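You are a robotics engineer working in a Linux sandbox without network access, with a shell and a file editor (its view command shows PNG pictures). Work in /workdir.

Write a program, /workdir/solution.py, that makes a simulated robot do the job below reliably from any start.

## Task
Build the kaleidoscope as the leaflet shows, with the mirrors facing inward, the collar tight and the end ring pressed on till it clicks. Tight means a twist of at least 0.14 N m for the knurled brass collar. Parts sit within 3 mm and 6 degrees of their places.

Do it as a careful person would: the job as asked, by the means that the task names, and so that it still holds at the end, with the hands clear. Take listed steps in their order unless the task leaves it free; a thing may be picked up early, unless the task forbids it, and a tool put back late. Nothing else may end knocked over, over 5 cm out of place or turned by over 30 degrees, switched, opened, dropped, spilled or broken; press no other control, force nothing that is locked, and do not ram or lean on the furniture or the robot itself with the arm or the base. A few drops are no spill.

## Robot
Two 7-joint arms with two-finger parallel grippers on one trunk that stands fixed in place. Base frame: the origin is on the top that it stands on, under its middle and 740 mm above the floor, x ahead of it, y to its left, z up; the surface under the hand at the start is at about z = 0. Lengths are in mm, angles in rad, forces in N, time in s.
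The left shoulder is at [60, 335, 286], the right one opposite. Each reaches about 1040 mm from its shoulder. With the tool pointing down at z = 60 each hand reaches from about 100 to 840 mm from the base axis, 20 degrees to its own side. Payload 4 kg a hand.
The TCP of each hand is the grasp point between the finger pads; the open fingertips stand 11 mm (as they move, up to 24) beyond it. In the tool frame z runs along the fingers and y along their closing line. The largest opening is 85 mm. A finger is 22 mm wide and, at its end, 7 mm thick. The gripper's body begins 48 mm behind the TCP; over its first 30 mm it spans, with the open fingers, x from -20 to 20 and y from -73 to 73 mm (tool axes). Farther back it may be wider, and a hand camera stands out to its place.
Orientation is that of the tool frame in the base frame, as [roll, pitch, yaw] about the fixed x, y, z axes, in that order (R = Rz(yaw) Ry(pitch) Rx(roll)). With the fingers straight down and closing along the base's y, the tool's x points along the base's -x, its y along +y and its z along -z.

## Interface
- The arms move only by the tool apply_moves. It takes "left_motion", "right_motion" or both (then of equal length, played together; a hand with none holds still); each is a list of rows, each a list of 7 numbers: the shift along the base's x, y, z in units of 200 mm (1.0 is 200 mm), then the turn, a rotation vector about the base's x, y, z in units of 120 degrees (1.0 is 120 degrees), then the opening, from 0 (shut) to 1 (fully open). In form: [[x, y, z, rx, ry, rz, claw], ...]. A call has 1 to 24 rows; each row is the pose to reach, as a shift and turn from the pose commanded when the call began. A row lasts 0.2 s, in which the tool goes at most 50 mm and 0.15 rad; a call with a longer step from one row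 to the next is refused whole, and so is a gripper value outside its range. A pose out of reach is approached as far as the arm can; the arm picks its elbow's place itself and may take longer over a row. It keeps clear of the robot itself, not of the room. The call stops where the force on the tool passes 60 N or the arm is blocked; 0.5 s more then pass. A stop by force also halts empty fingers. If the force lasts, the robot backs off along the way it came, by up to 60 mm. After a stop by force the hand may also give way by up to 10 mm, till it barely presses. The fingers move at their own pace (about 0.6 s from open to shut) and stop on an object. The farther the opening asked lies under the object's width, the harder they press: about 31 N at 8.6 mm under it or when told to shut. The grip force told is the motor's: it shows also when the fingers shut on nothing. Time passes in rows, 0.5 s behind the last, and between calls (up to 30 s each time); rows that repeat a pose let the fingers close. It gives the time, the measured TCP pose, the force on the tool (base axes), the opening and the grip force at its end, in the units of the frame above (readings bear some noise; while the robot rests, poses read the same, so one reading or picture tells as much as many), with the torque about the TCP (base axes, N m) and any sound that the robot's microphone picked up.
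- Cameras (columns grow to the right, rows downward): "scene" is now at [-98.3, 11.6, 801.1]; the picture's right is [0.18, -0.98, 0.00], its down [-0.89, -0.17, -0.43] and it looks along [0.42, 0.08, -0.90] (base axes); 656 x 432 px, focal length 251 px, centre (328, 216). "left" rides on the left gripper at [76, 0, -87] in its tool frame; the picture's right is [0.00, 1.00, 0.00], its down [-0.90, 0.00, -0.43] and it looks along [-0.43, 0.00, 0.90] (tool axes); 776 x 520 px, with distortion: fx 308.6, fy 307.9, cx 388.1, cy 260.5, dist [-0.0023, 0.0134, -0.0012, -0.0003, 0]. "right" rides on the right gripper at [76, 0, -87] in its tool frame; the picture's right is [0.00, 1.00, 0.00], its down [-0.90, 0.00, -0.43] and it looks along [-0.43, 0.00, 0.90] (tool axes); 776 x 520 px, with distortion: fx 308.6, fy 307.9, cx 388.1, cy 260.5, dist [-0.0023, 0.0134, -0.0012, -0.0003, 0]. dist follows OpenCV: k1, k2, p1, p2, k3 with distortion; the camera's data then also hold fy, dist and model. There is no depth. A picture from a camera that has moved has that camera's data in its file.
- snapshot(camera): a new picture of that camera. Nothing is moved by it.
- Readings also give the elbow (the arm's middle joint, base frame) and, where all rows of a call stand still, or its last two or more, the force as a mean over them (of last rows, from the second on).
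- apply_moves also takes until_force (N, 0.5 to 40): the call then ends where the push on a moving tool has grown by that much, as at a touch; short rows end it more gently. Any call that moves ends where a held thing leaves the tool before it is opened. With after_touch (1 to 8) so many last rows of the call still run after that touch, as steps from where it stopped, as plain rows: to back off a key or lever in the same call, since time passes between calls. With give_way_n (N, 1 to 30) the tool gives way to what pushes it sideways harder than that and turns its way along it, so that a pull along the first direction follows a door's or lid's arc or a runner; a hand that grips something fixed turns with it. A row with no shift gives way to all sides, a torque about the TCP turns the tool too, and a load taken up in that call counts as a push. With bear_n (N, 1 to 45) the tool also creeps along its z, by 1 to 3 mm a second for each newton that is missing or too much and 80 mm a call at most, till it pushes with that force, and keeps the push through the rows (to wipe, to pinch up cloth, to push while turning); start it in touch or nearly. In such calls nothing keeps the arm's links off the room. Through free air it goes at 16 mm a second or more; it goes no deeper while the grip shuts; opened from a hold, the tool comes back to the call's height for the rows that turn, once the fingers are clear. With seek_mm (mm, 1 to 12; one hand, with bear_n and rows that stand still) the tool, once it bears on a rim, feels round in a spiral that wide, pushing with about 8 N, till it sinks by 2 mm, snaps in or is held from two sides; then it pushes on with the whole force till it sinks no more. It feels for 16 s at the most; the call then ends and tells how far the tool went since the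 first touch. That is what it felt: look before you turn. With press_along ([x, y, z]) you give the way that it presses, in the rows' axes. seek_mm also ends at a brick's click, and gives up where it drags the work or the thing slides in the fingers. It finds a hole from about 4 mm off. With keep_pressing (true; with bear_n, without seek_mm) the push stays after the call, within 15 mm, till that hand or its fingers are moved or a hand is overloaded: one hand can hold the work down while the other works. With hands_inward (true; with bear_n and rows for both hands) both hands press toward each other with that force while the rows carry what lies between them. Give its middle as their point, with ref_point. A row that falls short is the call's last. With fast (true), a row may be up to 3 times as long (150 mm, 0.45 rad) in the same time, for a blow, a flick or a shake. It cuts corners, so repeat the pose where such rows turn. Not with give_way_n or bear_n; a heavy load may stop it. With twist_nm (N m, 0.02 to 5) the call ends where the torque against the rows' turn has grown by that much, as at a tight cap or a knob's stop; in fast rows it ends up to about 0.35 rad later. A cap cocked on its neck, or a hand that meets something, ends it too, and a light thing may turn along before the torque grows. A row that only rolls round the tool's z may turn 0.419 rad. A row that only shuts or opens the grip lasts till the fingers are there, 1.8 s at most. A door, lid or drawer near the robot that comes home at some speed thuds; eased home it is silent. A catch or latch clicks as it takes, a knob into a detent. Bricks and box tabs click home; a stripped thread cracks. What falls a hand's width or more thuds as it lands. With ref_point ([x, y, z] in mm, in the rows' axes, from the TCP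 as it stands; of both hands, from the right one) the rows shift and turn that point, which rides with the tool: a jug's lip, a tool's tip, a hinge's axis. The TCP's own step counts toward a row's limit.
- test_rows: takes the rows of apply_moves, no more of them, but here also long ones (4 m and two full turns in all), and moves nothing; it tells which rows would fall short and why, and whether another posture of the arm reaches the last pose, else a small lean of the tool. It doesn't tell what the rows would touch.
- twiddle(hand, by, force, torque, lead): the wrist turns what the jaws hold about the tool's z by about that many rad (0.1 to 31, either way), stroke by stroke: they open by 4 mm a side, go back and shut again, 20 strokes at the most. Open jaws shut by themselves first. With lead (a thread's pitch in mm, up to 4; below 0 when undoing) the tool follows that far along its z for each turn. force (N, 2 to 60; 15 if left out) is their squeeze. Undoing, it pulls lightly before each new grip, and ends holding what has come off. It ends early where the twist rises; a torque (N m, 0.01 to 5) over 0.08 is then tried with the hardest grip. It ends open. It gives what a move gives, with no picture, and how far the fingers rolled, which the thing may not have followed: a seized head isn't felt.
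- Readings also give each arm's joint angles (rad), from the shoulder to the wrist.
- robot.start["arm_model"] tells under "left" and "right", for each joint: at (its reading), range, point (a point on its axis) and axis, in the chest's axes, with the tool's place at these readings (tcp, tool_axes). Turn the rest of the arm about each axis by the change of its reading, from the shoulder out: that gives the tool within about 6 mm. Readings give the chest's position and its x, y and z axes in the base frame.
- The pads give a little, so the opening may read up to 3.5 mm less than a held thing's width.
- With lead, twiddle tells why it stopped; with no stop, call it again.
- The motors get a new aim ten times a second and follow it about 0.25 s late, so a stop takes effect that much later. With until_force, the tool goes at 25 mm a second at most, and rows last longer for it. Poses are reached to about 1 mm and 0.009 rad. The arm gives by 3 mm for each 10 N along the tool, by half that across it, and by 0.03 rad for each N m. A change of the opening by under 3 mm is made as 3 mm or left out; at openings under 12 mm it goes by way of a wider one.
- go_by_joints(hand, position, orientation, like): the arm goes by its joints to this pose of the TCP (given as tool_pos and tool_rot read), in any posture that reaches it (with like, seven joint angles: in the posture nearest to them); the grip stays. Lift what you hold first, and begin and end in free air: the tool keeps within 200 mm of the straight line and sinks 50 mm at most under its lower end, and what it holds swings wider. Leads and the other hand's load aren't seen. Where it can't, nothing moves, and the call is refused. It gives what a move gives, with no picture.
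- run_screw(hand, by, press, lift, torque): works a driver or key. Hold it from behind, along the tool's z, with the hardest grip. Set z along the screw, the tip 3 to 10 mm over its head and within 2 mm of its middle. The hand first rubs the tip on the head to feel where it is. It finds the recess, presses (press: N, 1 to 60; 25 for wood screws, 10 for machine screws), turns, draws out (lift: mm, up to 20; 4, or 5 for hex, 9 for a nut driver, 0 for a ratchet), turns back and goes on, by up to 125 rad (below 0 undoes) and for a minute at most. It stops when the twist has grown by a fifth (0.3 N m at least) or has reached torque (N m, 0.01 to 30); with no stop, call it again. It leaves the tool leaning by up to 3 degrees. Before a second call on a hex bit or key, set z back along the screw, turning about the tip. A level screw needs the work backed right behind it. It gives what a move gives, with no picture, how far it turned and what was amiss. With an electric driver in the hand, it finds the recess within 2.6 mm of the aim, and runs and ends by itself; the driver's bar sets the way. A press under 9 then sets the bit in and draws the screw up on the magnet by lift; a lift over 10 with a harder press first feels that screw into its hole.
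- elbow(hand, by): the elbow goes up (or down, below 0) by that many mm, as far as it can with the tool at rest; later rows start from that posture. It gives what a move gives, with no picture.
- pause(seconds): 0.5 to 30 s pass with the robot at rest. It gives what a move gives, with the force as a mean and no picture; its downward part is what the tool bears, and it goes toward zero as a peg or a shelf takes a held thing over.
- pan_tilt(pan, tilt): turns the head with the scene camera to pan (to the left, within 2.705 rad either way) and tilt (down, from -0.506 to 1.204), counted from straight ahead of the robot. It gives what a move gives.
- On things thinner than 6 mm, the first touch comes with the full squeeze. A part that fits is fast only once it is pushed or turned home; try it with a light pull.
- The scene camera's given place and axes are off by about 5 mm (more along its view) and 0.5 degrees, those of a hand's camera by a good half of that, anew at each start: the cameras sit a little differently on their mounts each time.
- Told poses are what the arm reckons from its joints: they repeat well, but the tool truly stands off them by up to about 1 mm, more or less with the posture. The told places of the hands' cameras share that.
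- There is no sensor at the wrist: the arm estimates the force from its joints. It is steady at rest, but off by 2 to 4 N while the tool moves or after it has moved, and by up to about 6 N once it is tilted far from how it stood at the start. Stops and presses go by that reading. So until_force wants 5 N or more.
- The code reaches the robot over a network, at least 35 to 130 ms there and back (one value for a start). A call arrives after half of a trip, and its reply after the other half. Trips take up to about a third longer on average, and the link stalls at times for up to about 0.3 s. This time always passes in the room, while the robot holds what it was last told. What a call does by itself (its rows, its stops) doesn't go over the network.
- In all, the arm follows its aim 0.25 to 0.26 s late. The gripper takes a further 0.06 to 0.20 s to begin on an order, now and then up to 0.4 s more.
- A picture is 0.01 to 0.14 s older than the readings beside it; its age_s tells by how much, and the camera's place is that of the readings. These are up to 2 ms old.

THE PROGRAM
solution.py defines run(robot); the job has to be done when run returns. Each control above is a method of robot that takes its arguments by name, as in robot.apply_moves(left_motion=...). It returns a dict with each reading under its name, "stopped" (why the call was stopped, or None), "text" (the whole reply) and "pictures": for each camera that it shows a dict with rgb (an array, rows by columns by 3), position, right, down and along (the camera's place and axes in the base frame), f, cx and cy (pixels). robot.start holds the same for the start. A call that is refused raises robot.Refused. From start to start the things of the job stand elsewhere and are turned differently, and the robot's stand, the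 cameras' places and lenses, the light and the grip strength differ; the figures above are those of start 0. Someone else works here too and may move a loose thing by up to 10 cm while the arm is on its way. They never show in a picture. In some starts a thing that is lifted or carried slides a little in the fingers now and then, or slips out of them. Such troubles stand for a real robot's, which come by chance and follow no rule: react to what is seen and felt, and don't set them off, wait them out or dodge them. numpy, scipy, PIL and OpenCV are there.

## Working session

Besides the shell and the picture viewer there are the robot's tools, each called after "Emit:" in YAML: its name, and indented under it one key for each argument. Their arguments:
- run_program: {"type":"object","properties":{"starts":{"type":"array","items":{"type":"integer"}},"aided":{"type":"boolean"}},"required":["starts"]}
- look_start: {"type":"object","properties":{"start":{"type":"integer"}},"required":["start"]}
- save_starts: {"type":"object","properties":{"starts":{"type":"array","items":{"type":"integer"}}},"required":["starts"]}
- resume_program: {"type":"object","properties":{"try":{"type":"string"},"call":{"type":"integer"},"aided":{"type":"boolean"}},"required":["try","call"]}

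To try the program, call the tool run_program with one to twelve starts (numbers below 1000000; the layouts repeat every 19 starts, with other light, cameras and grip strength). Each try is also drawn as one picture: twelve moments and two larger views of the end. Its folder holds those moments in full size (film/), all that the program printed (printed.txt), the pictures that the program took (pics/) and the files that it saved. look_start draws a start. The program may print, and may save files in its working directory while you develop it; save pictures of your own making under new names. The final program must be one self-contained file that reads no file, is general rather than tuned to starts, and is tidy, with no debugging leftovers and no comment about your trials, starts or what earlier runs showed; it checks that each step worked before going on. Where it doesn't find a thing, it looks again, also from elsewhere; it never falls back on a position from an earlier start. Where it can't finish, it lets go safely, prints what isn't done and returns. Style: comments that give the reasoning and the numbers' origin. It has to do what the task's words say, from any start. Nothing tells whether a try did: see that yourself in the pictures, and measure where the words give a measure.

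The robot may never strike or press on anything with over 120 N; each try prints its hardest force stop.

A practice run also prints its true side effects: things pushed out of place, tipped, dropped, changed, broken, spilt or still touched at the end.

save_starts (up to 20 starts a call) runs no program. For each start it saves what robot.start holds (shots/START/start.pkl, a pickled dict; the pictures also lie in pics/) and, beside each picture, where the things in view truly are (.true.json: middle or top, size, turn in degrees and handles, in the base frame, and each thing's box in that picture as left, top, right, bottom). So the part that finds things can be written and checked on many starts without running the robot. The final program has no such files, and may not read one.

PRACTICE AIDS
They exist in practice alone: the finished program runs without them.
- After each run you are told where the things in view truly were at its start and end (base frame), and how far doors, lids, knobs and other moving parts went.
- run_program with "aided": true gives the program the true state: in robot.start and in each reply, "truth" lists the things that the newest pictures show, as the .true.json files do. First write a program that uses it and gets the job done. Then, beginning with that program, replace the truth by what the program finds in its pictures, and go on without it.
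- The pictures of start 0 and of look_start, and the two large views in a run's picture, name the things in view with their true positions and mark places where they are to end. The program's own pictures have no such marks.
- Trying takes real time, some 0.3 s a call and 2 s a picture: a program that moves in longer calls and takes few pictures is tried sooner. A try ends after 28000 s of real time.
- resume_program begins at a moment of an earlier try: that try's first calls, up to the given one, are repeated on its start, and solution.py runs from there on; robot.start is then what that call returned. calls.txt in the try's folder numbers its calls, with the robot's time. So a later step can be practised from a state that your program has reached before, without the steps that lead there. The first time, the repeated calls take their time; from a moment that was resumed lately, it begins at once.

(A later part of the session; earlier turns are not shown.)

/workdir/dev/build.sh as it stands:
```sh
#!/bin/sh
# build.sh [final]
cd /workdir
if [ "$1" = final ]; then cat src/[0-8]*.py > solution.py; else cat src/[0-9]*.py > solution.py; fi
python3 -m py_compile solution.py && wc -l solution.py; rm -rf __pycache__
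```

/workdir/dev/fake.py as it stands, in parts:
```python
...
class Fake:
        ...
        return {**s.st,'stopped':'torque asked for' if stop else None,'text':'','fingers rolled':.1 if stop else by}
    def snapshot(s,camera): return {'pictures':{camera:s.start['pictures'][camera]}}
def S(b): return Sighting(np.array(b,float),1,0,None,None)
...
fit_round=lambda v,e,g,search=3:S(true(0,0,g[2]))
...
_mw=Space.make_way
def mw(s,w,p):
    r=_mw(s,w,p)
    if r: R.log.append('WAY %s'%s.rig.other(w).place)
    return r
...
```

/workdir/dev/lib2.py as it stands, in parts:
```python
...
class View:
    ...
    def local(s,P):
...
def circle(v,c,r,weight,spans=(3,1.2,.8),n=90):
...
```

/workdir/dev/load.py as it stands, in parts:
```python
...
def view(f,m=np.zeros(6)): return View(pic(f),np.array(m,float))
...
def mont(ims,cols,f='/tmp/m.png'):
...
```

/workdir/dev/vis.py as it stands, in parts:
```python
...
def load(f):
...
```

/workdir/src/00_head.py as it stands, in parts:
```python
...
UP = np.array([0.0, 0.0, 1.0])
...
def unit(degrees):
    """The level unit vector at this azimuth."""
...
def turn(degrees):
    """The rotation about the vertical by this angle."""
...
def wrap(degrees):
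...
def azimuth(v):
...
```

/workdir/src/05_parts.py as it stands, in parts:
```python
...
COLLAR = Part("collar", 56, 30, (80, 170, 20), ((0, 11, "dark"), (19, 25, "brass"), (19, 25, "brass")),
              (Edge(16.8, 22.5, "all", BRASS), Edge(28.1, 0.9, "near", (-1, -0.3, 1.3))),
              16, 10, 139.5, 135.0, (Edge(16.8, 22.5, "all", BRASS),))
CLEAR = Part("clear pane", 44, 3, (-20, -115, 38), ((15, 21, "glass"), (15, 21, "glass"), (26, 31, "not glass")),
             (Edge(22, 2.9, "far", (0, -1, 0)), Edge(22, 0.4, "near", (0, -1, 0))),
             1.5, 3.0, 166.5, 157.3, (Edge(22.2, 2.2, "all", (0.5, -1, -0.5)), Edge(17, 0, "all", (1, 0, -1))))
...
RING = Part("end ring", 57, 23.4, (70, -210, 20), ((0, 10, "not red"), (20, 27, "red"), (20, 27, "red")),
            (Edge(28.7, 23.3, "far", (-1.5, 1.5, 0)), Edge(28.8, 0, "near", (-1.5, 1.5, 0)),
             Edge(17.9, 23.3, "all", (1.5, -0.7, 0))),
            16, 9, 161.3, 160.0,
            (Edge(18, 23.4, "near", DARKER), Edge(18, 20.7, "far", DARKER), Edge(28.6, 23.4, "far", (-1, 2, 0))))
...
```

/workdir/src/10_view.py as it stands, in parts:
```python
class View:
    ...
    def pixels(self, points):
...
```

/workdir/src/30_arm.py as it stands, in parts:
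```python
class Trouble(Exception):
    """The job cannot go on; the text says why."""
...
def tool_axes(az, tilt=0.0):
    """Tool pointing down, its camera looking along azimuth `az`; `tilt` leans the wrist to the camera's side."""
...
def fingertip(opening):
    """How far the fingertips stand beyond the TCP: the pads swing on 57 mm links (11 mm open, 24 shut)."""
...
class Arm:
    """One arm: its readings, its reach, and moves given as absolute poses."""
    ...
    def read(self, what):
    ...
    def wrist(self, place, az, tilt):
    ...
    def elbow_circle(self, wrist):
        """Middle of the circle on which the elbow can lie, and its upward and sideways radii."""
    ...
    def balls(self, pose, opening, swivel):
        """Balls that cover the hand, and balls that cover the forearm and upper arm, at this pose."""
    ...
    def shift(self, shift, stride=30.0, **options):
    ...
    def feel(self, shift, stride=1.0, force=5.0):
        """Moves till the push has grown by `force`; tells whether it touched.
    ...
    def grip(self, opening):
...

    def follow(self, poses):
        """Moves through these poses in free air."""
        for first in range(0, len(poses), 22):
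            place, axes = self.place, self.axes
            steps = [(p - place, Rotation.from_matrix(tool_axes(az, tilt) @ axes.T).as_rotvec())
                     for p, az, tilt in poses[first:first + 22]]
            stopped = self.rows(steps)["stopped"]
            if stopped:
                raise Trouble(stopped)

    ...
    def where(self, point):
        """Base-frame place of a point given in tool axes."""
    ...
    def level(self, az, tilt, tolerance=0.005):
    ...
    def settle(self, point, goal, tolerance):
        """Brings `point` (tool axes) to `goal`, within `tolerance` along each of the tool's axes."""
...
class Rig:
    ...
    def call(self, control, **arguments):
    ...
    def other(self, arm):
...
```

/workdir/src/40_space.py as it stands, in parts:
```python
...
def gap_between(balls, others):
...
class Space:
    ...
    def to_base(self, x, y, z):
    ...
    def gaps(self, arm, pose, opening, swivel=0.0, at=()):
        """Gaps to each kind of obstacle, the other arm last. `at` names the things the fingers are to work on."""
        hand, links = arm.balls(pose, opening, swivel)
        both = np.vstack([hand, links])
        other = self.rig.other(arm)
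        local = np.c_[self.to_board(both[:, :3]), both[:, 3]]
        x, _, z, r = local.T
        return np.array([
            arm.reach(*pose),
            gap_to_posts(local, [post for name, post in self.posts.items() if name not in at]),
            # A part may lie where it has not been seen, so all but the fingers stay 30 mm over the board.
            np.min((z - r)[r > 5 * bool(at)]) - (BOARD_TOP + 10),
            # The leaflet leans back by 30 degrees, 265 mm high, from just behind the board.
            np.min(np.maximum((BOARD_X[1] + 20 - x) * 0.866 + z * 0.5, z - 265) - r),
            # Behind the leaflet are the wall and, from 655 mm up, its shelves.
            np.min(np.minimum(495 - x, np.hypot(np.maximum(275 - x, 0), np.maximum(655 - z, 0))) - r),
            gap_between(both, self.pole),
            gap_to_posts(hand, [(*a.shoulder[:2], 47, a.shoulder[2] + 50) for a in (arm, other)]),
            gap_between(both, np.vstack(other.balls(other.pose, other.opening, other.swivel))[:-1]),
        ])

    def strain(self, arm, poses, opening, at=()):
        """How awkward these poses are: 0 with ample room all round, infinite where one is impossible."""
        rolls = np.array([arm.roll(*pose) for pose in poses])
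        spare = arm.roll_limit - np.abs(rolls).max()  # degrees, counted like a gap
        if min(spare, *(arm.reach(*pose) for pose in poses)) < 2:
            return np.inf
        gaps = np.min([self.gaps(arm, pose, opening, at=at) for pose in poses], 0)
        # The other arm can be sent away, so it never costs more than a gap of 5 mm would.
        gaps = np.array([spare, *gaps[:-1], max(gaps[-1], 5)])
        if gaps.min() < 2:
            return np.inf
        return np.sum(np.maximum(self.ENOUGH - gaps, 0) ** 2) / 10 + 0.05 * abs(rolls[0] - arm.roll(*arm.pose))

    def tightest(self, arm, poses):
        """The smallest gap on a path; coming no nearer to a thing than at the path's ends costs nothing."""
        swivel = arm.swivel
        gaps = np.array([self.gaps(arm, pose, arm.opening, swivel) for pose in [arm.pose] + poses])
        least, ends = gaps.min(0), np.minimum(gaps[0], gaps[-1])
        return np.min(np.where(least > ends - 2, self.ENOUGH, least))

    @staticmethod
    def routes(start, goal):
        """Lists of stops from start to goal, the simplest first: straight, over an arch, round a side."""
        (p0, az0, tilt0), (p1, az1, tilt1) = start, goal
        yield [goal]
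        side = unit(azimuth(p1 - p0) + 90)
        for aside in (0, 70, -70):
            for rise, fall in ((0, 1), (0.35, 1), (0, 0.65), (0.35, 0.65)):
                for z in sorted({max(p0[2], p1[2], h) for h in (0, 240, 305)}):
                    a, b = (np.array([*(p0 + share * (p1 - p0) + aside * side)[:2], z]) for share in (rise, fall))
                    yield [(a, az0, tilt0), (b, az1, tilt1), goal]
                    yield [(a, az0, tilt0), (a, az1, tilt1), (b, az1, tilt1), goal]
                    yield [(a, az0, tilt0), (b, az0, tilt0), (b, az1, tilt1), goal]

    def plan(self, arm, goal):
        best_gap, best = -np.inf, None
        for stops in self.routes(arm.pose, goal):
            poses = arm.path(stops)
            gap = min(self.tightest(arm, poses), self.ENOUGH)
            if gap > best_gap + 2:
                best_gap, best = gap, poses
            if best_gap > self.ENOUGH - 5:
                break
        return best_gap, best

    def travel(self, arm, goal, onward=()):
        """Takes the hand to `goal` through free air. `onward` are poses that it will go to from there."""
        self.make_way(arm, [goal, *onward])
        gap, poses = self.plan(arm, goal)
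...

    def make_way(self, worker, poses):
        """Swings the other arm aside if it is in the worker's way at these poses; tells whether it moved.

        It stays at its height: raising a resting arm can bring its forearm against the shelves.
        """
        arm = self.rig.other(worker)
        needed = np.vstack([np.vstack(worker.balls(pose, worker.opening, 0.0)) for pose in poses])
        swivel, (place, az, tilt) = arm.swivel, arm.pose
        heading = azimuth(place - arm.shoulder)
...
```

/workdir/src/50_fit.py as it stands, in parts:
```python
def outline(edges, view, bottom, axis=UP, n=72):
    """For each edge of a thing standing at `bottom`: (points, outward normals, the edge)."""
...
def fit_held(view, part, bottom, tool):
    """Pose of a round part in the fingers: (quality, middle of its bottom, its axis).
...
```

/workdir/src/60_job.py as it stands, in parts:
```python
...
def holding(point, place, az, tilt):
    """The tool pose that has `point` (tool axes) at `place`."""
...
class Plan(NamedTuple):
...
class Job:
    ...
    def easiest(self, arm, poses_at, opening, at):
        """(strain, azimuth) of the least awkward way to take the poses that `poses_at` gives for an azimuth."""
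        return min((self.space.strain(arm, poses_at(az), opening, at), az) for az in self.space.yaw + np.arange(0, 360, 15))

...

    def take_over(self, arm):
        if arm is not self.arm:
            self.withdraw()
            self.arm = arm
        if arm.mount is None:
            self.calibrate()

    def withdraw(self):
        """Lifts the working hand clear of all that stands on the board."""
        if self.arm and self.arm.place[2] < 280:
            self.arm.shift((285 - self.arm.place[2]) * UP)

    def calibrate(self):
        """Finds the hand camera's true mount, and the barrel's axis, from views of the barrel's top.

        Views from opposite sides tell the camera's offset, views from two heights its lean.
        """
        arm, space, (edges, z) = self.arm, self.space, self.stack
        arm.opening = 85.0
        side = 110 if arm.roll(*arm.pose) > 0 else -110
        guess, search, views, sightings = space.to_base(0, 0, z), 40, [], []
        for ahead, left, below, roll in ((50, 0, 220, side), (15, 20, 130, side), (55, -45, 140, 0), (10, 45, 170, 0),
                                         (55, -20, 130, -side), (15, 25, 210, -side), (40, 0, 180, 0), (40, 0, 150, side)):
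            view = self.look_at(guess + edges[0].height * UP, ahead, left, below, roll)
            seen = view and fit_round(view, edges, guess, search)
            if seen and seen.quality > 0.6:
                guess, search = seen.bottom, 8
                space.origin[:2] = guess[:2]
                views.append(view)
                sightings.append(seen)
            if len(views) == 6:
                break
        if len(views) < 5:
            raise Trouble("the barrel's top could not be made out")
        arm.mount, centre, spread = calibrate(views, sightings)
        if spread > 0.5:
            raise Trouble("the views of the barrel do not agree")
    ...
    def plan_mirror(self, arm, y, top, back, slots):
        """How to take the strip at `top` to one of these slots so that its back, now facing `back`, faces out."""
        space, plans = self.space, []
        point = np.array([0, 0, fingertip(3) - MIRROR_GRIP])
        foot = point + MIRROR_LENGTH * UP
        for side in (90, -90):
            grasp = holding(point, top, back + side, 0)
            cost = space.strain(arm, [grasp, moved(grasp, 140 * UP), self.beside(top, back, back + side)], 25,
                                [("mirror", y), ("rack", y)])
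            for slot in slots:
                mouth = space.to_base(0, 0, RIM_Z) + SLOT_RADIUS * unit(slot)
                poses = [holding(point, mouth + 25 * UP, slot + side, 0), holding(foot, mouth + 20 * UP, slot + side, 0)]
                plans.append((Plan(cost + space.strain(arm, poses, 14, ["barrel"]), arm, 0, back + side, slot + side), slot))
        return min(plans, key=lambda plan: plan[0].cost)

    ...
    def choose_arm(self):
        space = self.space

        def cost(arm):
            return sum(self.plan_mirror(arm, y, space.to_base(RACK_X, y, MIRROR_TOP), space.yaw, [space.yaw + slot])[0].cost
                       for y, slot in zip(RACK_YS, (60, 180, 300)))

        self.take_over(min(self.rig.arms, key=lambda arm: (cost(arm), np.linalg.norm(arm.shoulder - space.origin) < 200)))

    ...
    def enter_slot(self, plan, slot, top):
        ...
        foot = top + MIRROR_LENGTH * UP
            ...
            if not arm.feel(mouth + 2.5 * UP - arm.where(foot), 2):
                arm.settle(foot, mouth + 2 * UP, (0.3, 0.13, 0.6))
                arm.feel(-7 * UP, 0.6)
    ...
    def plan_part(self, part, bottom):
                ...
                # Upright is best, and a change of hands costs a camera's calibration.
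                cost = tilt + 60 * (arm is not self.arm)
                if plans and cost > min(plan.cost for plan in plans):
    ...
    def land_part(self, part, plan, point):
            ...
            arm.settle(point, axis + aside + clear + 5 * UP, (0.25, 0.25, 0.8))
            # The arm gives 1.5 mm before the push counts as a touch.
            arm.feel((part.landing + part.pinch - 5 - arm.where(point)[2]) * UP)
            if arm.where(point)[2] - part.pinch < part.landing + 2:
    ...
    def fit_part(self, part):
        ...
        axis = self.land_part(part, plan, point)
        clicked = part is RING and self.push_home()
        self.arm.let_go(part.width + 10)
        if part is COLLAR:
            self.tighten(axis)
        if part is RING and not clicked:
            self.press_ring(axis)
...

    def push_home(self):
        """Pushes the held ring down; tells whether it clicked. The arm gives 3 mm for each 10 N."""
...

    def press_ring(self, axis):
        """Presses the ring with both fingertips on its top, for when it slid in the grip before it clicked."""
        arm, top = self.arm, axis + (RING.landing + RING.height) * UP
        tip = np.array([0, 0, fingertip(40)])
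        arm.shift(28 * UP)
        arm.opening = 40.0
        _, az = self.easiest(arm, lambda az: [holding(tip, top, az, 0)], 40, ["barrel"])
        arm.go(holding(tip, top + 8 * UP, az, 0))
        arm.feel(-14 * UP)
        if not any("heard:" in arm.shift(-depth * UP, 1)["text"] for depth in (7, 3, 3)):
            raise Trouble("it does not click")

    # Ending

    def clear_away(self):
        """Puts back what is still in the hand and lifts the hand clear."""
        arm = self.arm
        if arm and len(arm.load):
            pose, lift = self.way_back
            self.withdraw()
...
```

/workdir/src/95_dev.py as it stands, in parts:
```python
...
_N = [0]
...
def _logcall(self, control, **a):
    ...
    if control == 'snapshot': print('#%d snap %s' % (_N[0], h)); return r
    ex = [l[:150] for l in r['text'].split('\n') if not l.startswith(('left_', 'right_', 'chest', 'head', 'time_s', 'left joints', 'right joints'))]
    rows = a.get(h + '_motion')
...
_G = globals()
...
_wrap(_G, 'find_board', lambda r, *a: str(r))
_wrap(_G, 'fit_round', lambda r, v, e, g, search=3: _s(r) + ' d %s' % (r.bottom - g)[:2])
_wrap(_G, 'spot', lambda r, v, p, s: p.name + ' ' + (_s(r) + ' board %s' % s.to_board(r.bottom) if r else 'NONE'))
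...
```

```bash
cd /workdir; ls runs/019_start1/pics | grep left.png | tr '\n' ' '; cat >> dev/load.py <<'E'
def snaps(run):
    """call number -> picture file"""
    calls=[int(l.split()[0]) for l in open(run+'/calls.txt') if l.strip().endswith('snapshot')]
    return dict(zip(calls,[f for f in sorted(glob.glob(run+'/pics/*.png')) if '/000_' not in f]))
def overlay(v,arcs,centre,half=70,k=5,col=(0,255,255)):
    c=v.pixels(np.array(centre,float)).round().astype(int)
    im=np.pad((np.clip(v.rgb/255,0,1)**.7*255).astype(np.uint8),((half,half),(half,half),(0,0)))[c[1]:c[1]+2*half,c[0]:c[0]+2*half]
    im=cv2.resize(im,None,fx=k,fy=k,interpolation=cv2.INTER_CUBIC)
    for a,cl in arcs:
      for p,_,_ in a:
        for q in v.pixels(p): cv2.circle(im,tuple(((q-c+half+.5)*k-.5).round().astype(int)),1,cl,-1)
    return im
E
cat > /tmp/d.py <<'E'
exec(open('/workdir/dev/load.py').read())
S=snaps('runs/019_start1');m=np.array([1.52,-1.4,1.08,-2.42e-3,3.26e-3,-1.88e-3])
ims=[]
for n,part,p,az,t,pt in ((98,COLLAR,[232.4,231,204.8],-195,-.1,[-.5,0,9.8]),(131,CLEAR,[264.1,175.7,212.8],-105,5.1,[2.5+.55,0,20.2])):
    v=view(S[n],m);R=tool_axes(az,t);b=np.array(p)+R@pt-part.pinch*UP
    q,b2,ax=fit_held(v,part,b,R);print(q,(b2-b)@turn(az))
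    ims.append(overlay(v,[(outline(part.edges,v,b),(0,255,255)),(outline(part.edges,v,b2,ax),(255,0,255))],b+part.pinch*UP,95,4))
mont(ims,2)
E
python3 /tmp/d.py
```

```text
000_left.png 002_left.png 005_left.png 007_left.png 009_left.png 012_left.png 014_left.png 016_left.png 024_left.png 039_left.png 041_left.png 051_left.png 078_left.png 082_left.png 091_left.png 111_left.png 113_left.png 120_left.png 156_left.png 158_left.png 164_left.png 176_left.png 178_left.png 192_left.png 204_left.png 206_left.png 212_left.png 220_left.png 222_left.png 228_left.png 237_left.png 0.9175257731958762 [-0.62  0.   -2.4 ]
1.0 [ 4.98  0.33 -1.21]
```

View /tmp/m.png

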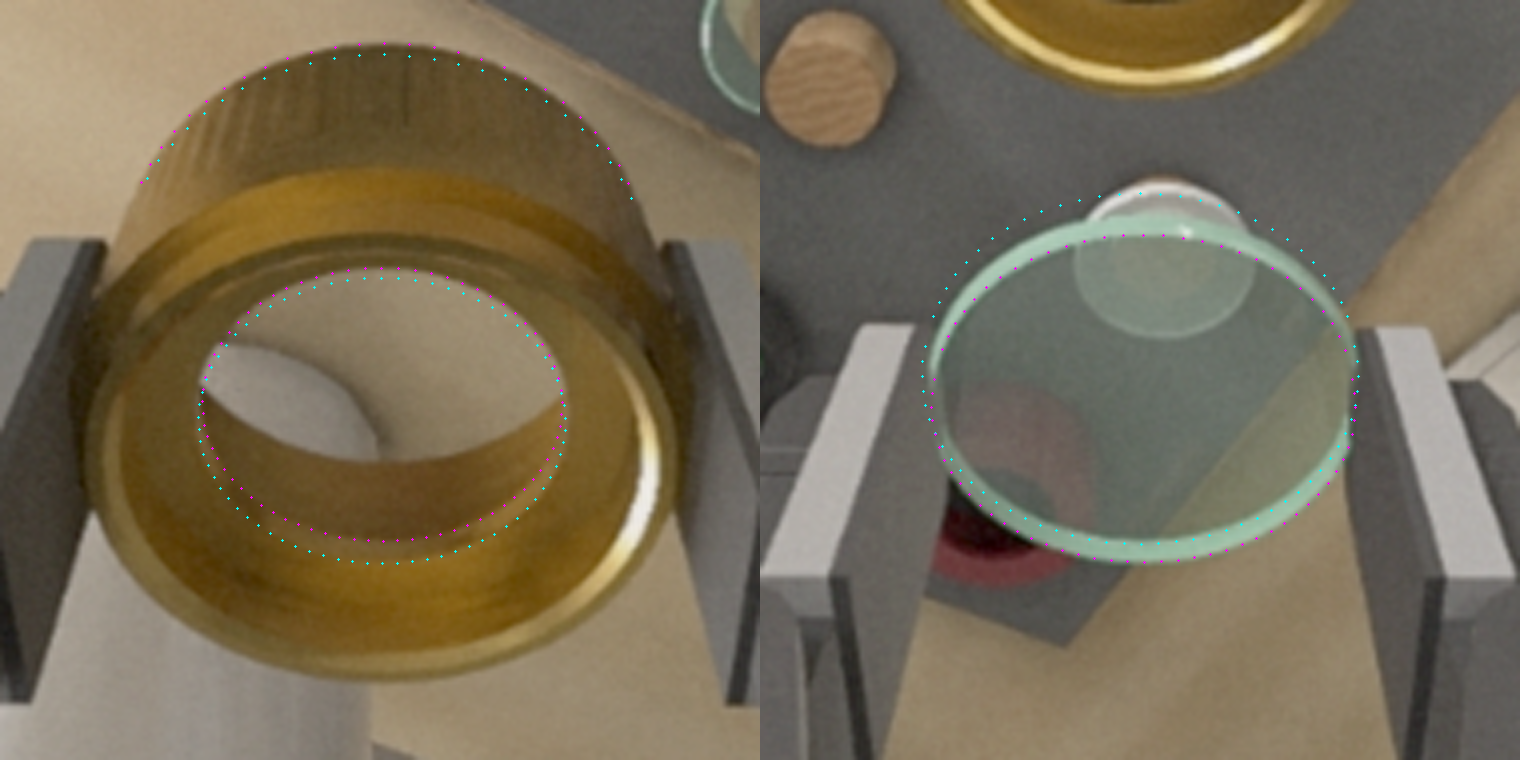

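```bash
cd /workdir; python3 - <<'E'
s=open('src/40_space.py').read()
old=s[s.index("    @staticmethod\n    def routes"):s.index("    def plan(")]
new='''    @staticmethod
    def routes(arm, goal):
        """Lists of stops to the goal, the simplest first: straight, over an arch, round the foot, round a side."""
        (p0, az0, tilt0), (p1, az1, tilt1) = arm.pose, goal
        heights = sorted({max(p0[2], p1[2], h) for h in (0, 240, 305)})
        yield [goal]
        side = unit(azimuth(p1 - p0) + 90)
        for aside in (0, 70, -70):
            for rise, fall in ((0, 1), (0.35, 1), (0, 0.65), (0.35, 0.65)):
                for z in heights:
                    a, b = (np.array([*(p0 + share * (p1 - p0) + aside * side)[:2], z]) for share in (rise, fall))
                    yield [(a, az0, tilt0), (b, az1, tilt1), goal]
                    yield [(a, az0, tilt0), (a, az1, tilt1), (b, az1, tilt1), goal]
                    yield [(a, az0, tilt0), (b, az0, tilt0), (b, az1, tilt1), goal]
            if aside == 0:
                swing = wrap(azimuth(p1 - arm.shoulder) - azimuth(p0 - arm.shoulder))
                arc = arm.arc(swing, 280, max(p0[2], p1[2], 240))
                yield arc + [goal]
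                yield arc + [(arc[-1][0], az1, tilt1), goal]

'''
s=s.replace(old,new).replace("self.routes(arm.pose, goal)","self.routes(arm, goal)")
old=s[s.index("    def make_way"):]
new='''    def make_way(self, worker, poses, wanted=12.0):
        """Swings the other arm aside if it is nearer than `wanted` to the worker at these poses; tells if it did.

        It stays at its height: raising a resting arm can bring its forearm against the shelves.
        """
        arm = self.rig.other(worker)
        needed = np.vstack([np.vstack(worker.balls(pose, worker.opening, 0.0)) for pose in poses])
        swivel = arm.swivel

        def gaps(pose):
            # The lower half of the upper arm stays where it is, whichever way the arm swings.
            return np.array([gap_between(ball[None], needed) for ball in np.vstack(arm.balls(pose, arm.opening, swivel))[:-3]])

        def crowding(pose):
            return np.sum(np.maximum(100 - gaps(pose), 0) ** 2) / 100

        if gaps(arm.pose).min() > wanted:
            return False
        arcs = [(swing, arm.arc(swing, radius, arm.place[2])) for swing in range(-105, 106, 15) for radius in (250, 330, 410)]
        now = crowding(arm.pose)
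        for cost, _, arc in sorted((crowding(arc[-1]) + 0.3 * abs(swing), n, arc) for n, (swing, arc) in enumerate(arcs)):
            if cost > 0.8 * now:
                break
            path = arm.path(arc)
            room = np.array([self.gaps(arm, pose, arm.opening, swivel) for pose in [arm.pose] + path])
            if (room.min(0) > np.minimum(room[0] - 2, 15)).all():
                arm.follow(path)
                return True
        return False
'''
s=s.replace(old,new)
s=s.replace("        x, _, z, r = local.T","        x, y, z, r = local.T")
s=s.replace('''            # Behind the leaflet are the wall and, from 655 mm up, its shelves.
            np.min(np.minimum(495 - x, np.hypot(np.maximum(275 - x, 0), np.maximum(655 - z, 0))) - r),''','''            # The table stands in a corner; the wall behind the leaflet has shelves from 655 mm up.
            np.min(np.min([495 - x, y + 845, np.hypot(np.maximum(275 - x, 0), np.maximum(655 - z, 0))], 0) - r),''')
s=s.replace('''    def strain(self, arm, poses, opening, at=()):
        """How awkward these poses are: 0 with ample room all round, infinite where one is impossible."""''','''    def strain(self, arm, poses, opening, at=(), alone=False):
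        """How awkward these poses are: 0 with ample room all round, infinite where one is impossible.

        With `alone` the other arm is taken to have left.
        """''')
s=s.replace("max(gaps[-1], 5)])","self.ENOUGH if alone else max(gaps[-1], 5)])")
open('src/40_space.py','w').write(s)

s=open('src/30_arm.py').read()
s=s.replace('''    def follow(self, poses):''','''    def arc(self, swing, radius, z):
        """Stops, 30 degrees apart at most, that swing the hand round the arm's foot at this radius and height."""
        place, az, tilt = self.pose
        heading = azimuth(place - self.shoulder)
        return [(np.array([*(self.shoulder + radius * unit(heading + s))[:2], z]), az + s, tilt)
                for s in np.linspace(0, swing, int(abs(swing) // 30) + 2)]

    def follow(self, poses):''')
open('src/30_arm.py','w').write(s)

s=open('src/60_job.py').read()
s=s.replace('''        return min((self.space.strain(arm, poses_at(az), opening, at), az) for az in self.space.yaw + np.arange(0, 360, 15))''','''        return min((self.space.strain(arm, poses_at(az), opening, at, arm is not self.arm), az)
                   for az in self.space.yaw + np.arange(0, 360, 15))''')
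s=s.replace("tilt + 60 * (arm is not self.arm)","tilt + 30 * (arm is not self.arm)")
old=s[s.index("    def take_over"):s.index("    def calibrate(self)")]
new='''    def take_over(self, arm):
        """Makes this arm the one at work, with the other one well away from the barrel."""
        self.withdraw()
        self.arm = arm
        self.space.make_way(arm, [(self.space.to_base(0, 0, z), az, 0) for z in (180, 290) for az in range(0, 360, 90)], 50)
        if arm.mount is None:
            self.calibrate()

    def withdraw(self):
        """Lifts the working hand clear of all that stands on the board; a far-reaching arm also draws in."""
        arm = self.arm
        if arm:
            out = (arm.place - arm.shoulder) * [1, 1, 0]
            arm.shift(max(0.0, 230 - arm.place[2]) * UP)
            arm.shift(max(0.0, 290 - arm.place[2]) * UP - out * max(0.0, 1 - 520 / np.linalg.norm(out)))

'''
s=s.replace(old,new)
s=s.replace('''            seen = view and fit_round(view, edges, guess, search)
''','''            seen = view and fit_round(view, edges, guess, search)
            # The reach and the gaps are reckoned for an upright elbow.
            if abs(arm.swivel) > 0.3 and space.gaps(arm, arm.pose, 85).min() > 10:
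                self.rig.call("elbow", hand=arm.name, by=250)
''')
s=s.replace('''                                [("mirror", y), ("rack", y)])''','''                                [("mirror", y), ("rack", y)], arm is not self.arm)''')
s=s.replace('''                plans.append((Plan(cost + space.strain(arm, poses, 14, ["barrel"]), arm, 0, back + side, slot + side), slot))''','''                strain = space.strain(arm, poses, 14, ["barrel"], arm is not self.arm)
                plans.append((Plan(cost + strain, arm, 0, back + side, slot + side), slot))''')
s=s.replace("key=lambda arm: (cost(arm), np.linalg.norm(arm.shoulder - space.origin) < 200)","key=lambda arm: (np.linalg.norm((arm.shoulder - space.origin)[:2]) < 190, cost(arm))")
s=s.replace("(0.3, 0.13, 0.6)","(0.35, 0.18, 0.8)")
s=s.replace('''            arm.feel((part.landing + part.pinch - 5 - arm.where(point)[2]) * UP)''','''            arm.feel((part.landing + part.pinch - 5.5 - arm.where(point)[2]) * UP, 1, 8)''').replace("The arm gives 1.5 mm before the push counts as a touch.","8 N carry it over a chamfer; the arm gives 2.5 mm before the push is that large.")
s=s.replace('''        clicked = part is RING and self.push_home()
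''','').replace("if part is RING and not clicked:","if part is RING:")
old=s[s.index("    def push_home"):s.index("    # Ending")]
new='''    def press_ring(self, axis):
        """Presses the ring home with both fingertips on its top: held by its sides, it would slide in the grip."""
        arm, top = self.arm, axis + (RING.landing + RING.height) * UP
        # Opened by 45 mm, the 7 mm thick fingertips stand on the middle of its face.
        tip = np.array([0, 0, fingertip(45)])
        _, az = self.easiest(arm, lambda az: [holding(tip, top, az, 0)], 45, ["barrel"])
        arm.shift(28 * UP)
        arm.opening = 45.0
        self.space.travel(arm, holding(tip, top + 10 * UP, az, 0))
        arm.level(az, 0)
        arm.settle(tip, top + 5 * UP, (0.6, 0.6, 1.0))
        arm.feel(-11 * UP)
        # Arm and fingers give about 4 mm for each 10 N, so the push grows to 25, 35 and 45 N.
        clicked = any("heard:" in arm.shift(-depth * UP, 1)["text"] for depth in (10, 4, 4))
        arm.shift(15 * UP, 5)
        if not clicked:
            raise Trouble("it does not click")

'''
s=s.replace(old,new)
open('src/60_job.py','w').write(s)

s=open('dev/fake.py').read()
s=s.replace("    def snapshot(","""    def elbow(s,hand,by):
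        arm=job.rig.arms[hand=='right'];m,u,sd=arm.elbow_circle(arm.wrist(*arm.pose));s.st[hand+'_elbow']=list(m+u);s.log.append('ELBOW');return dict(s.st)
    def snapshot(""").replace("def mw(s,w,p):\n    r=_mw(s,w,p)","def mw(s,w,*p):\n    r=_mw(s,w,*p)")
open('dev/fake.py','w').write(s)
E
python3 dev/fake.py 2 9 14 15 17 1 3 6 7 11 13 16
```

```text
start 2 The kaleidoscope is built.
   t 327 cpu 5 [  5.  99.  99.   9.  16. 101.  11.  25.] q7 167 WAY [-276. -565.  334.] | m l c9 | m l c57 | m l c66 | colla l t0 c10 | twiddle 150 from roll 140 | clear l t15 c41 | chip  r t10 c58 | WAY [103.  84. 290.] | chip  r t10 c25 | frost r t5 c13 | end r r t0 c8
start 9 The kaleidoscope is built.
   t 314 cpu 4 [ 6. 99. 99.  8. 15. 92. 11. 13.] q7 167 WAY [ 192. -542.  393.] | m l c9 | m l c67 | m l c70 | colla l t0 c5 | twiddle 150 from roll 140 | clear l t15 c40 | chip  r t10 c61 | WAY [103.  84. 290.] | chip  r t10 c25 | frost r t5 c13 | end r r t0 c7
start 14 The kaleidoscope is built.
   t 327 cpu 5 [  6.  99.  99.   8.  16. 101.  11.  27.] q7 170 WAY [-281. -558.  306.] | m l c9 | m l c57 | m l c67 | colla l t0 c10 | twiddle 150 from roll 140 | clear l t15 c41 | chip  r t10 c58 | WAY [102.  84. 290.] | chip  r t10 c25 | frost r t5 c12 | end r r t0 c8
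start 15 The kaleidoscope is built.
   t 331 cpu 5 [ 5. 99. 99.  9. 13. 96. 11. 28.] q7 214 WAY [ 306. -550.  350.] | ELBOW | m l c9 | m l c58 | m l c66 | colla l t0 c11 | twiddle 150 from roll 140 | clear l t15 c40 | chip  r t10 c61 | WAY [103.  84. 290.] | ELBOW | chip  r t10 c25 | frost r t5 c13 | end r r t0 c8
start 17 The kaleidoscope is built.
   t 327 cpu 5 [  6.  99.  99.   8.  16. 101.  11.  25.] q7 170 WAY [-247. -602.  395.] | m l c9 | m l c57 | m l c65 | colla l t0 c10 | twiddle 150 from roll 140 | clear l t15 c40 | chip  r t10 c59 | WAY [103.  83. 290.] | chip  r t10 c25 | frost r t5 c13 | end r r t0 c8
start 1 The kaleidoscope is built.
   t 287 cpu 2 [ 26.  99.  99.  40. 190.  41.  83.  36.] q7 150 m l c4 | m l c7 | m l c13 | colla l t0 c0 | twiddle 150 from roll 90 | clear l t5 c8 | chip  l t0 c1 | frost l t0 c1 | end r l t0 c1
start 3 The kaleidoscope is built.
   t 287 cpu 2 [ 25.  99.  99.  40. 190.  40.  83.  16.] q7 138 m l c4 | m l c7 | m l c13 | colla l t0 c0 | twiddle 150 from roll 90 | clear l t5 c8 | chip  l t0 c1 | frost l t0 c1 | end r l t0 c3
start 6 The kaleidoscope is built.
   t 285 cpu 2 [ 25.  99.  99.  44. 180.  46.  61.  43.] q7 149 m l c4 | m l c8 | m l c14 | colla l t0 c0 | twiddle 150 from roll 70 | clear l t20 c23 | chip  l t15 c18 | frost l t0 c0 | end r l t0 c0
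start 7 The kaleidoscope is built.
   t 287 cpu 2 [ 26.  99.  99.  40. 189.  41.  83.  30.] q7 142 m l c4 | m l c7 | m l c13 | colla l t0 c0 | twiddle 150 from roll 90 | clear l t5 c8 | chip  l t0 c1 | frost l t0 c1 | end r l t0 c1
start 11 The kaleidoscope is built.
   t 285 cpu 2 [ 25.  99.  99.  44. 180.  47.  61.  29.] q7 155 m l c4 | m l c8 | m l c14 | colla l t0 c0 | twiddle 150 from roll 70 | clear l t20 c23 | chip  l t15 c18 | frost l t0 c0 | end r l t0 c0
start 13 The kaleidoscope is built.
   t 287 cpu 2 [ 26.  99.  99.  40. 190.  40.  83.  37.] q7 146 m l c4 | m l c7 | m l c13 | colla l t0 c0 | twiddle 150 from roll 90 | clear l t5 c8 | chip  l t0 c1 | frost l t0 c1 | end r l t0 c1
start 16 The kaleidoscope is built.
   t 287 cpu 2 [ 25.  99.  99.  40. 189.  41.  83.  33.] q7 141 m l c4 | m l c7 | m l c13 | colla l t0 c0 | twiddle 150 from roll 90 | clear l t5 c8 | chip  l t0 c1 | frost l t0 c1 | end r l t0 c1
```

```bash
cd /workdir; sed -i 's/np.maximum(100 - gaps(pose), 0) \*\* 2) \/ 100/np.maximum(80 - gaps(pose), 0) ** 2) \/ 100/; s/crowding(arc\[-1\]) + 0.3 \* abs(swing)/crowding(arc[-1]) + 0.5 * abs(swing)/' src/40_space.py
cat >> src/95_dev.py <<'E'
import pickle as _pk
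_V = []
_look = Arm.look
def _look2(self):
    v = _look(self); v.tag = _N[0]
    _V.append(dict(kind='look', call=_N[0], arm=self.name, mount=self.mount, place=self.place, axes=self.axes, width=self.width))
    _pk.dump(_V, open('vision.pkl', 'wb'))
    return v
Arm.look = _look2
def _keep(name):
    f = _G[name]
    def g(view, *a, **k):
        _V.append(dict(kind=name, call=getattr(view, 'tag', 0), args=[x.name if isinstance(x, Part) else (x.origin.copy(), x.yaw) if isinstance(x, Space) else [tuple(e) for e in x] if isinstance(x, tuple) and isinstance(x[0], Edge) else np.copy(x) for x in a]))
        _pk.dump(_V, open('vision.pkl', 'wb'))
        return f(view, *a, **k)
    _G[name] = g
for _n in ('fit_held', 'strip_in_hand', 'spot', 'fit_round', 'find_strip'): _keep(_n)
E
sed -i "s/^_wrap(_G, 'fit_round', lambda r, v, e, g, search=3: /_wrap(_G, 'fit_round', lambda r, v, e, g, search=3: search != 6 and /; s/ex = \[l\[:150\] for/ex = ['TOUCH' if 'as much as was asked' in l else l[:150] for/" src/95_dev.py
python3 dev/fake.py 2 9 14 15 17 | cut -c1-130; dev/build.sh; python3 dev/mont.py /tmp/m.png 3 .8 0 shots/{2,9,14,15,17}/pics/000_scene.png; ls shots/2/pics
```

```text
start 2 The kaleidoscope is built.
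   t 326 cpu 5 [  5.  99.  99.   9.  16. 101.  11.  21.] q7 167 WAY [-204. -644.  334.] | m l c9 | m l c58 | m l c66 | colla l t0 
start 9 The kaleidoscope is built.
   t 314 cpu 4 [ 6. 99. 99.  8. 15. 92. 11. 13.] q7 167 WAY [ 192. -542.  393.] | m l c9 | m l c67 | m l c70 | colla l t0 c5 | twi
start 14 The kaleidoscope is built.
   t 325 cpu 5 [  6.  99.  99.   8.  16. 101.  11.  21.] q7 170 WAY [-121. -698.  306.] | m l c9 | m l c58 | m l c67 | colla l t0 
start 15 The kaleidoscope is built.
   t 329 cpu 5 [ 5. 99. 99.  9. 13. 96. 11. 18.] q7 214 WAY [ 355. -479.  350.] | ELBOW | m l c9 | m l c62 | m l c66 | colla l t0 
start 17 The kaleidoscope is built.
   t 314 cpu 4 [  6.  99.  99.   8.  16. 101.  11.  11.] q7 170 WAY [ 172. -554.  395.] | m l c9 | m l c66 | m l c75 | colla l t0 
1423 solution.py
000_left.json
000_left.png
000_left.true.json
000_right.json
000_right.png
000_right.true.json
000_scene.json
000_scene.png
000_scene.true.json
```

View /tmp/m.png

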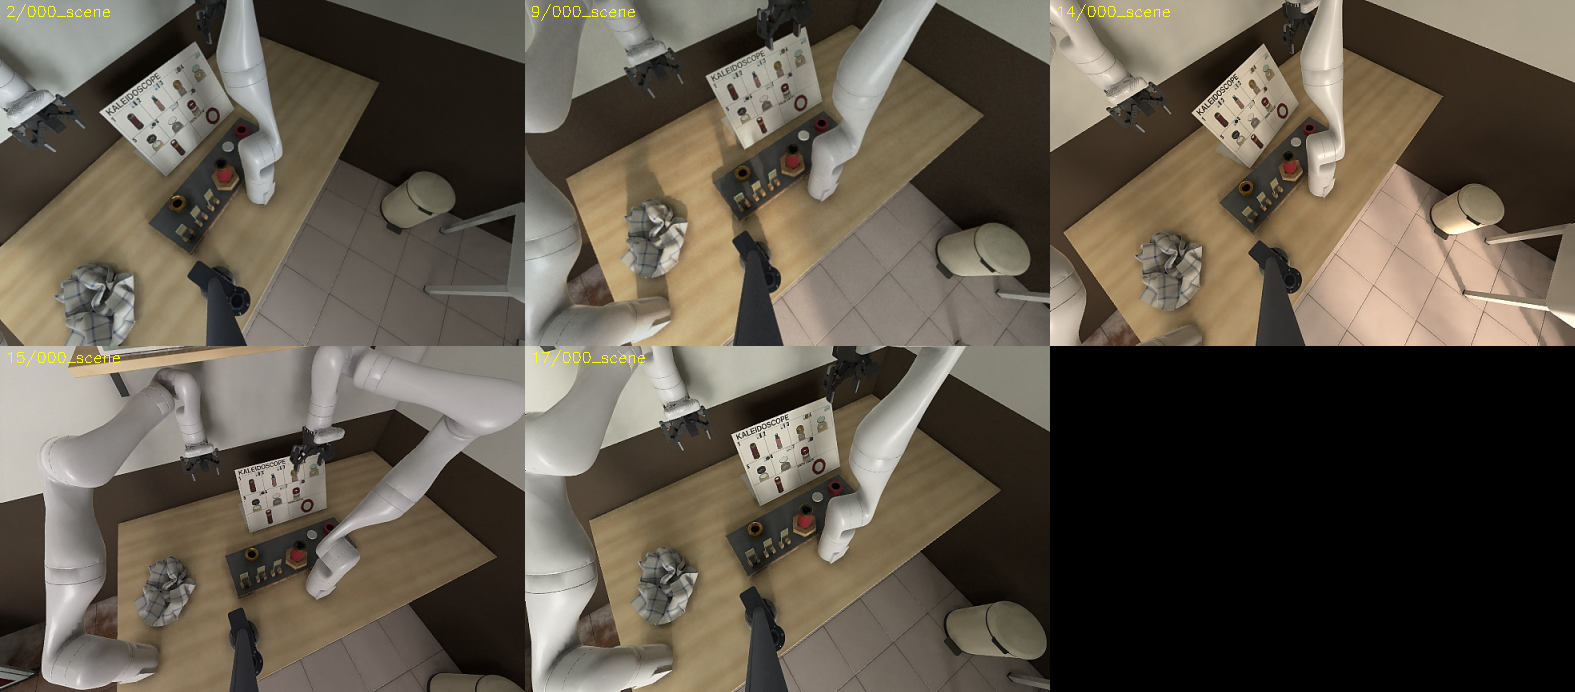

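Emit:
run_program:
  starts: [9]

```text
start 9: the program ran to its end; ended at 267 s after 110 calls; force stops 0; side effects: none; picture: runs/020_start9/film.png
truly, at the start (base frame, mm): mirror strip middle [165.0, -65.0, 81.0], turned -90.0 degrees; mirror strip middle [165.0, -130.0, 81.0], turned -90.0 degrees; mirror strip middle [165.0, -195.0, 81.0], turned -90.0 degrees; clear round pane middle [170.0, -415.0, 40.0], turned 0.0 degrees; glass chip dish middle [170.0, -510.0, 28.0], turned 0.0 degrees; frosted round pane middle [260.0, -415.0, 40.0], turned 0.0 degrees; knurled brass collar middle [270.0, -130.0, 35.0], turned 0.0 degrees; red end ring middle [260.0, -510.0, 32.0], turned 0.0 degrees; kaleidoscope leaflet middle [469.0, -410.0, 133.0], turned -91.0 degrees; kaleidoscope barrel middle [190.0, -300.0, 81.0], turned -90.0 degrees; kaleidoscope work board middle [225.0, -300.0, 24.0], turned -90.0 degrees
truly, at the end (base frame, mm): mirror strip middle [196.0, -310.0, 93.0], turned -149.0 degrees; mirror strip middle [179.0, -300.0, 93.0], turned 91.0 degrees; mirror strip middle [196.0, -290.0, 93.0], turned -29.0 degrees; clear round pane middle [170.0, -415.0, 40.0], turned 0.0 degrees; glass chip dish middle [170.0, -510.0, 28.0], turned 0.0 degrees; frosted round pane middle [260.0, -415.0, 40.0], turned 0.0 degrees; knurled brass collar middle [190.0, -300.0, 150.0], turned -149.0 degrees; red end ring middle [260.0, -510.0, 32.0], turned 0.0 degrees; kaleidoscope barrel middle [190.0, -300.0, 81.0], turned -89.0 degrees; kaleidoscope work board middle [225.0, -300.0, 24.0], turned -90.0 degrees; kaleidoscope leaflet middle [469.0, -410.0, 133.0], turned -91.0 degrees
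 2.618 strokes: 2
#94 L t182 n20 [ 190.9 -299.8  162.8] az-118.2 tl-0.2 roll140 q7 -134 sw10 F [-0.4, 0.8, 1.3] w 70.4
#95 L t191 twiddle [ 190.3 -300.1  162.3] az-268.2 tl0.0 roll-10 q7 4 sw-16 F [0.1, -0.4, 0.3] w 69.8 fingers rolled: 2.618 strokes: 2
#96 L t196 n20 [ 190.3 -300.1  162.4] az-118.5 tl0.2 roll140 q7 -134 sw10 F [0.2, -0.3, 1.6] w 69.8
#97 L t204 twiddle [ 190.2 -300.4  162.6] az-268.7 tl-0.2 roll-10 q7 4 sw-16 F [-0.1, -0.6, 0.7] w 70.4 fingers rolled: 2.618 strokes: 2
#98 L t209 n21 [ 190.6 -300.1  162. ] az-118.1 tl0.3 roll140 q7 -134 sw10 F [0.7, 0.5, 0.7] w 70.4
#99 L t218 twiddle [ 190.2 -299.8  161.6] az-268.2 tl0.0 roll-10 q7 4 sw-16 F [-0.1, 0.6, 0.3] w 70.4 fingers rolled: 2.618 strokes: 2
#100 L t222 n20 [ 190.7 -300.1  161.6] az-118.4 tl-0.2 roll140 q7 -134 sw11 F [-0.1, -0.3, 0.3] w 70.4
#101 L t231 twiddle [ 189.8 -300.   161.2] az-268.2 tl-0.0 roll-10 q7 4 sw-15 F [-0.9, -0.3, 1.3] w 69.8 fingers rolled: 2.618 strokes: 2
#102 L t236 n20 [ 190.8 -300.2  159.9] az-118.4 tl0.3 roll140 q7 -133 sw10 F [0.3, 1.0, 1.2] w 69.8
#103 L t248 twiddle [ 190.1 -300.   160.2] az-150.3 tl0.2 roll108 q7 -104 sw5 F [-0.3, 0.8, 2.1] w 70.4 fingers rolled: 0.367 strokes: 2 stopped: the twist at the wrist rose to the torque asked for
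#104 L t250 n5 [ 190.2 -299.9  161. ] az-118.4 tl0.2 roll140 q7 -134 sw10 F [0.2, -0.2, 1.5] w 70.4
#105 L t261 twiddle [ 190.7 -299.2  160.6] az-126.8 tl0.1 roll131 q7 -126 sw9 F [0.1, 0.0, 0.9] w 69.8 fingers rolled: 0.035 strokes: 2 stopped: the twist at the wrist rose to the torque asked for
#106 L t263 n3 [ 174.5 -322.   213.5] az-126.9 tl0.1 roll133 q7 -129 sw8 F [-0.2, -0.7, 0.9] w 69.8 left hand out of reach, approached as far as the arm can: row 3 (row 3: the arm would meet the other arm; short by 7.0 mm and 0.0 rad)
#107 snap left
    fit_round [ 190.59 -299.97  135.  ] q0.60 g-0.29 d [-0.07  0.15] 
    plan_part clear pane cost 32 left tilt 15 pick 225 put 195 
#108 L t264 n6 [ 174.4 -321.8  213.4] az-126.9 tl0.2 roll133 q7 -129 sw9 F [-0.1, -0.8, 0.7] w 60.5 left hand out of reach, approached as far as the arm can: row 1 (row 1: the arm would meet the other arm; short by 20.0 mm and 0.105 rad)
Stopped at clear pane: the left hand fell short of its goal. Not done: clear pane, chip dish, frosted pane, end ring.
#109 L t265 n1 [ 174.6 -321.   229.8] az-126.9 tl0.1 roll133 q7 -129 sw8 F [-0.4, -0.8, 1.4] w 60.5
#110 L t267 n6 [ 149.9 -180.9  290.1] az-126.9 tl0.3 roll133 q7 -128 sw6 F [0.4, -1.3, 0.6] w 60.5
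```

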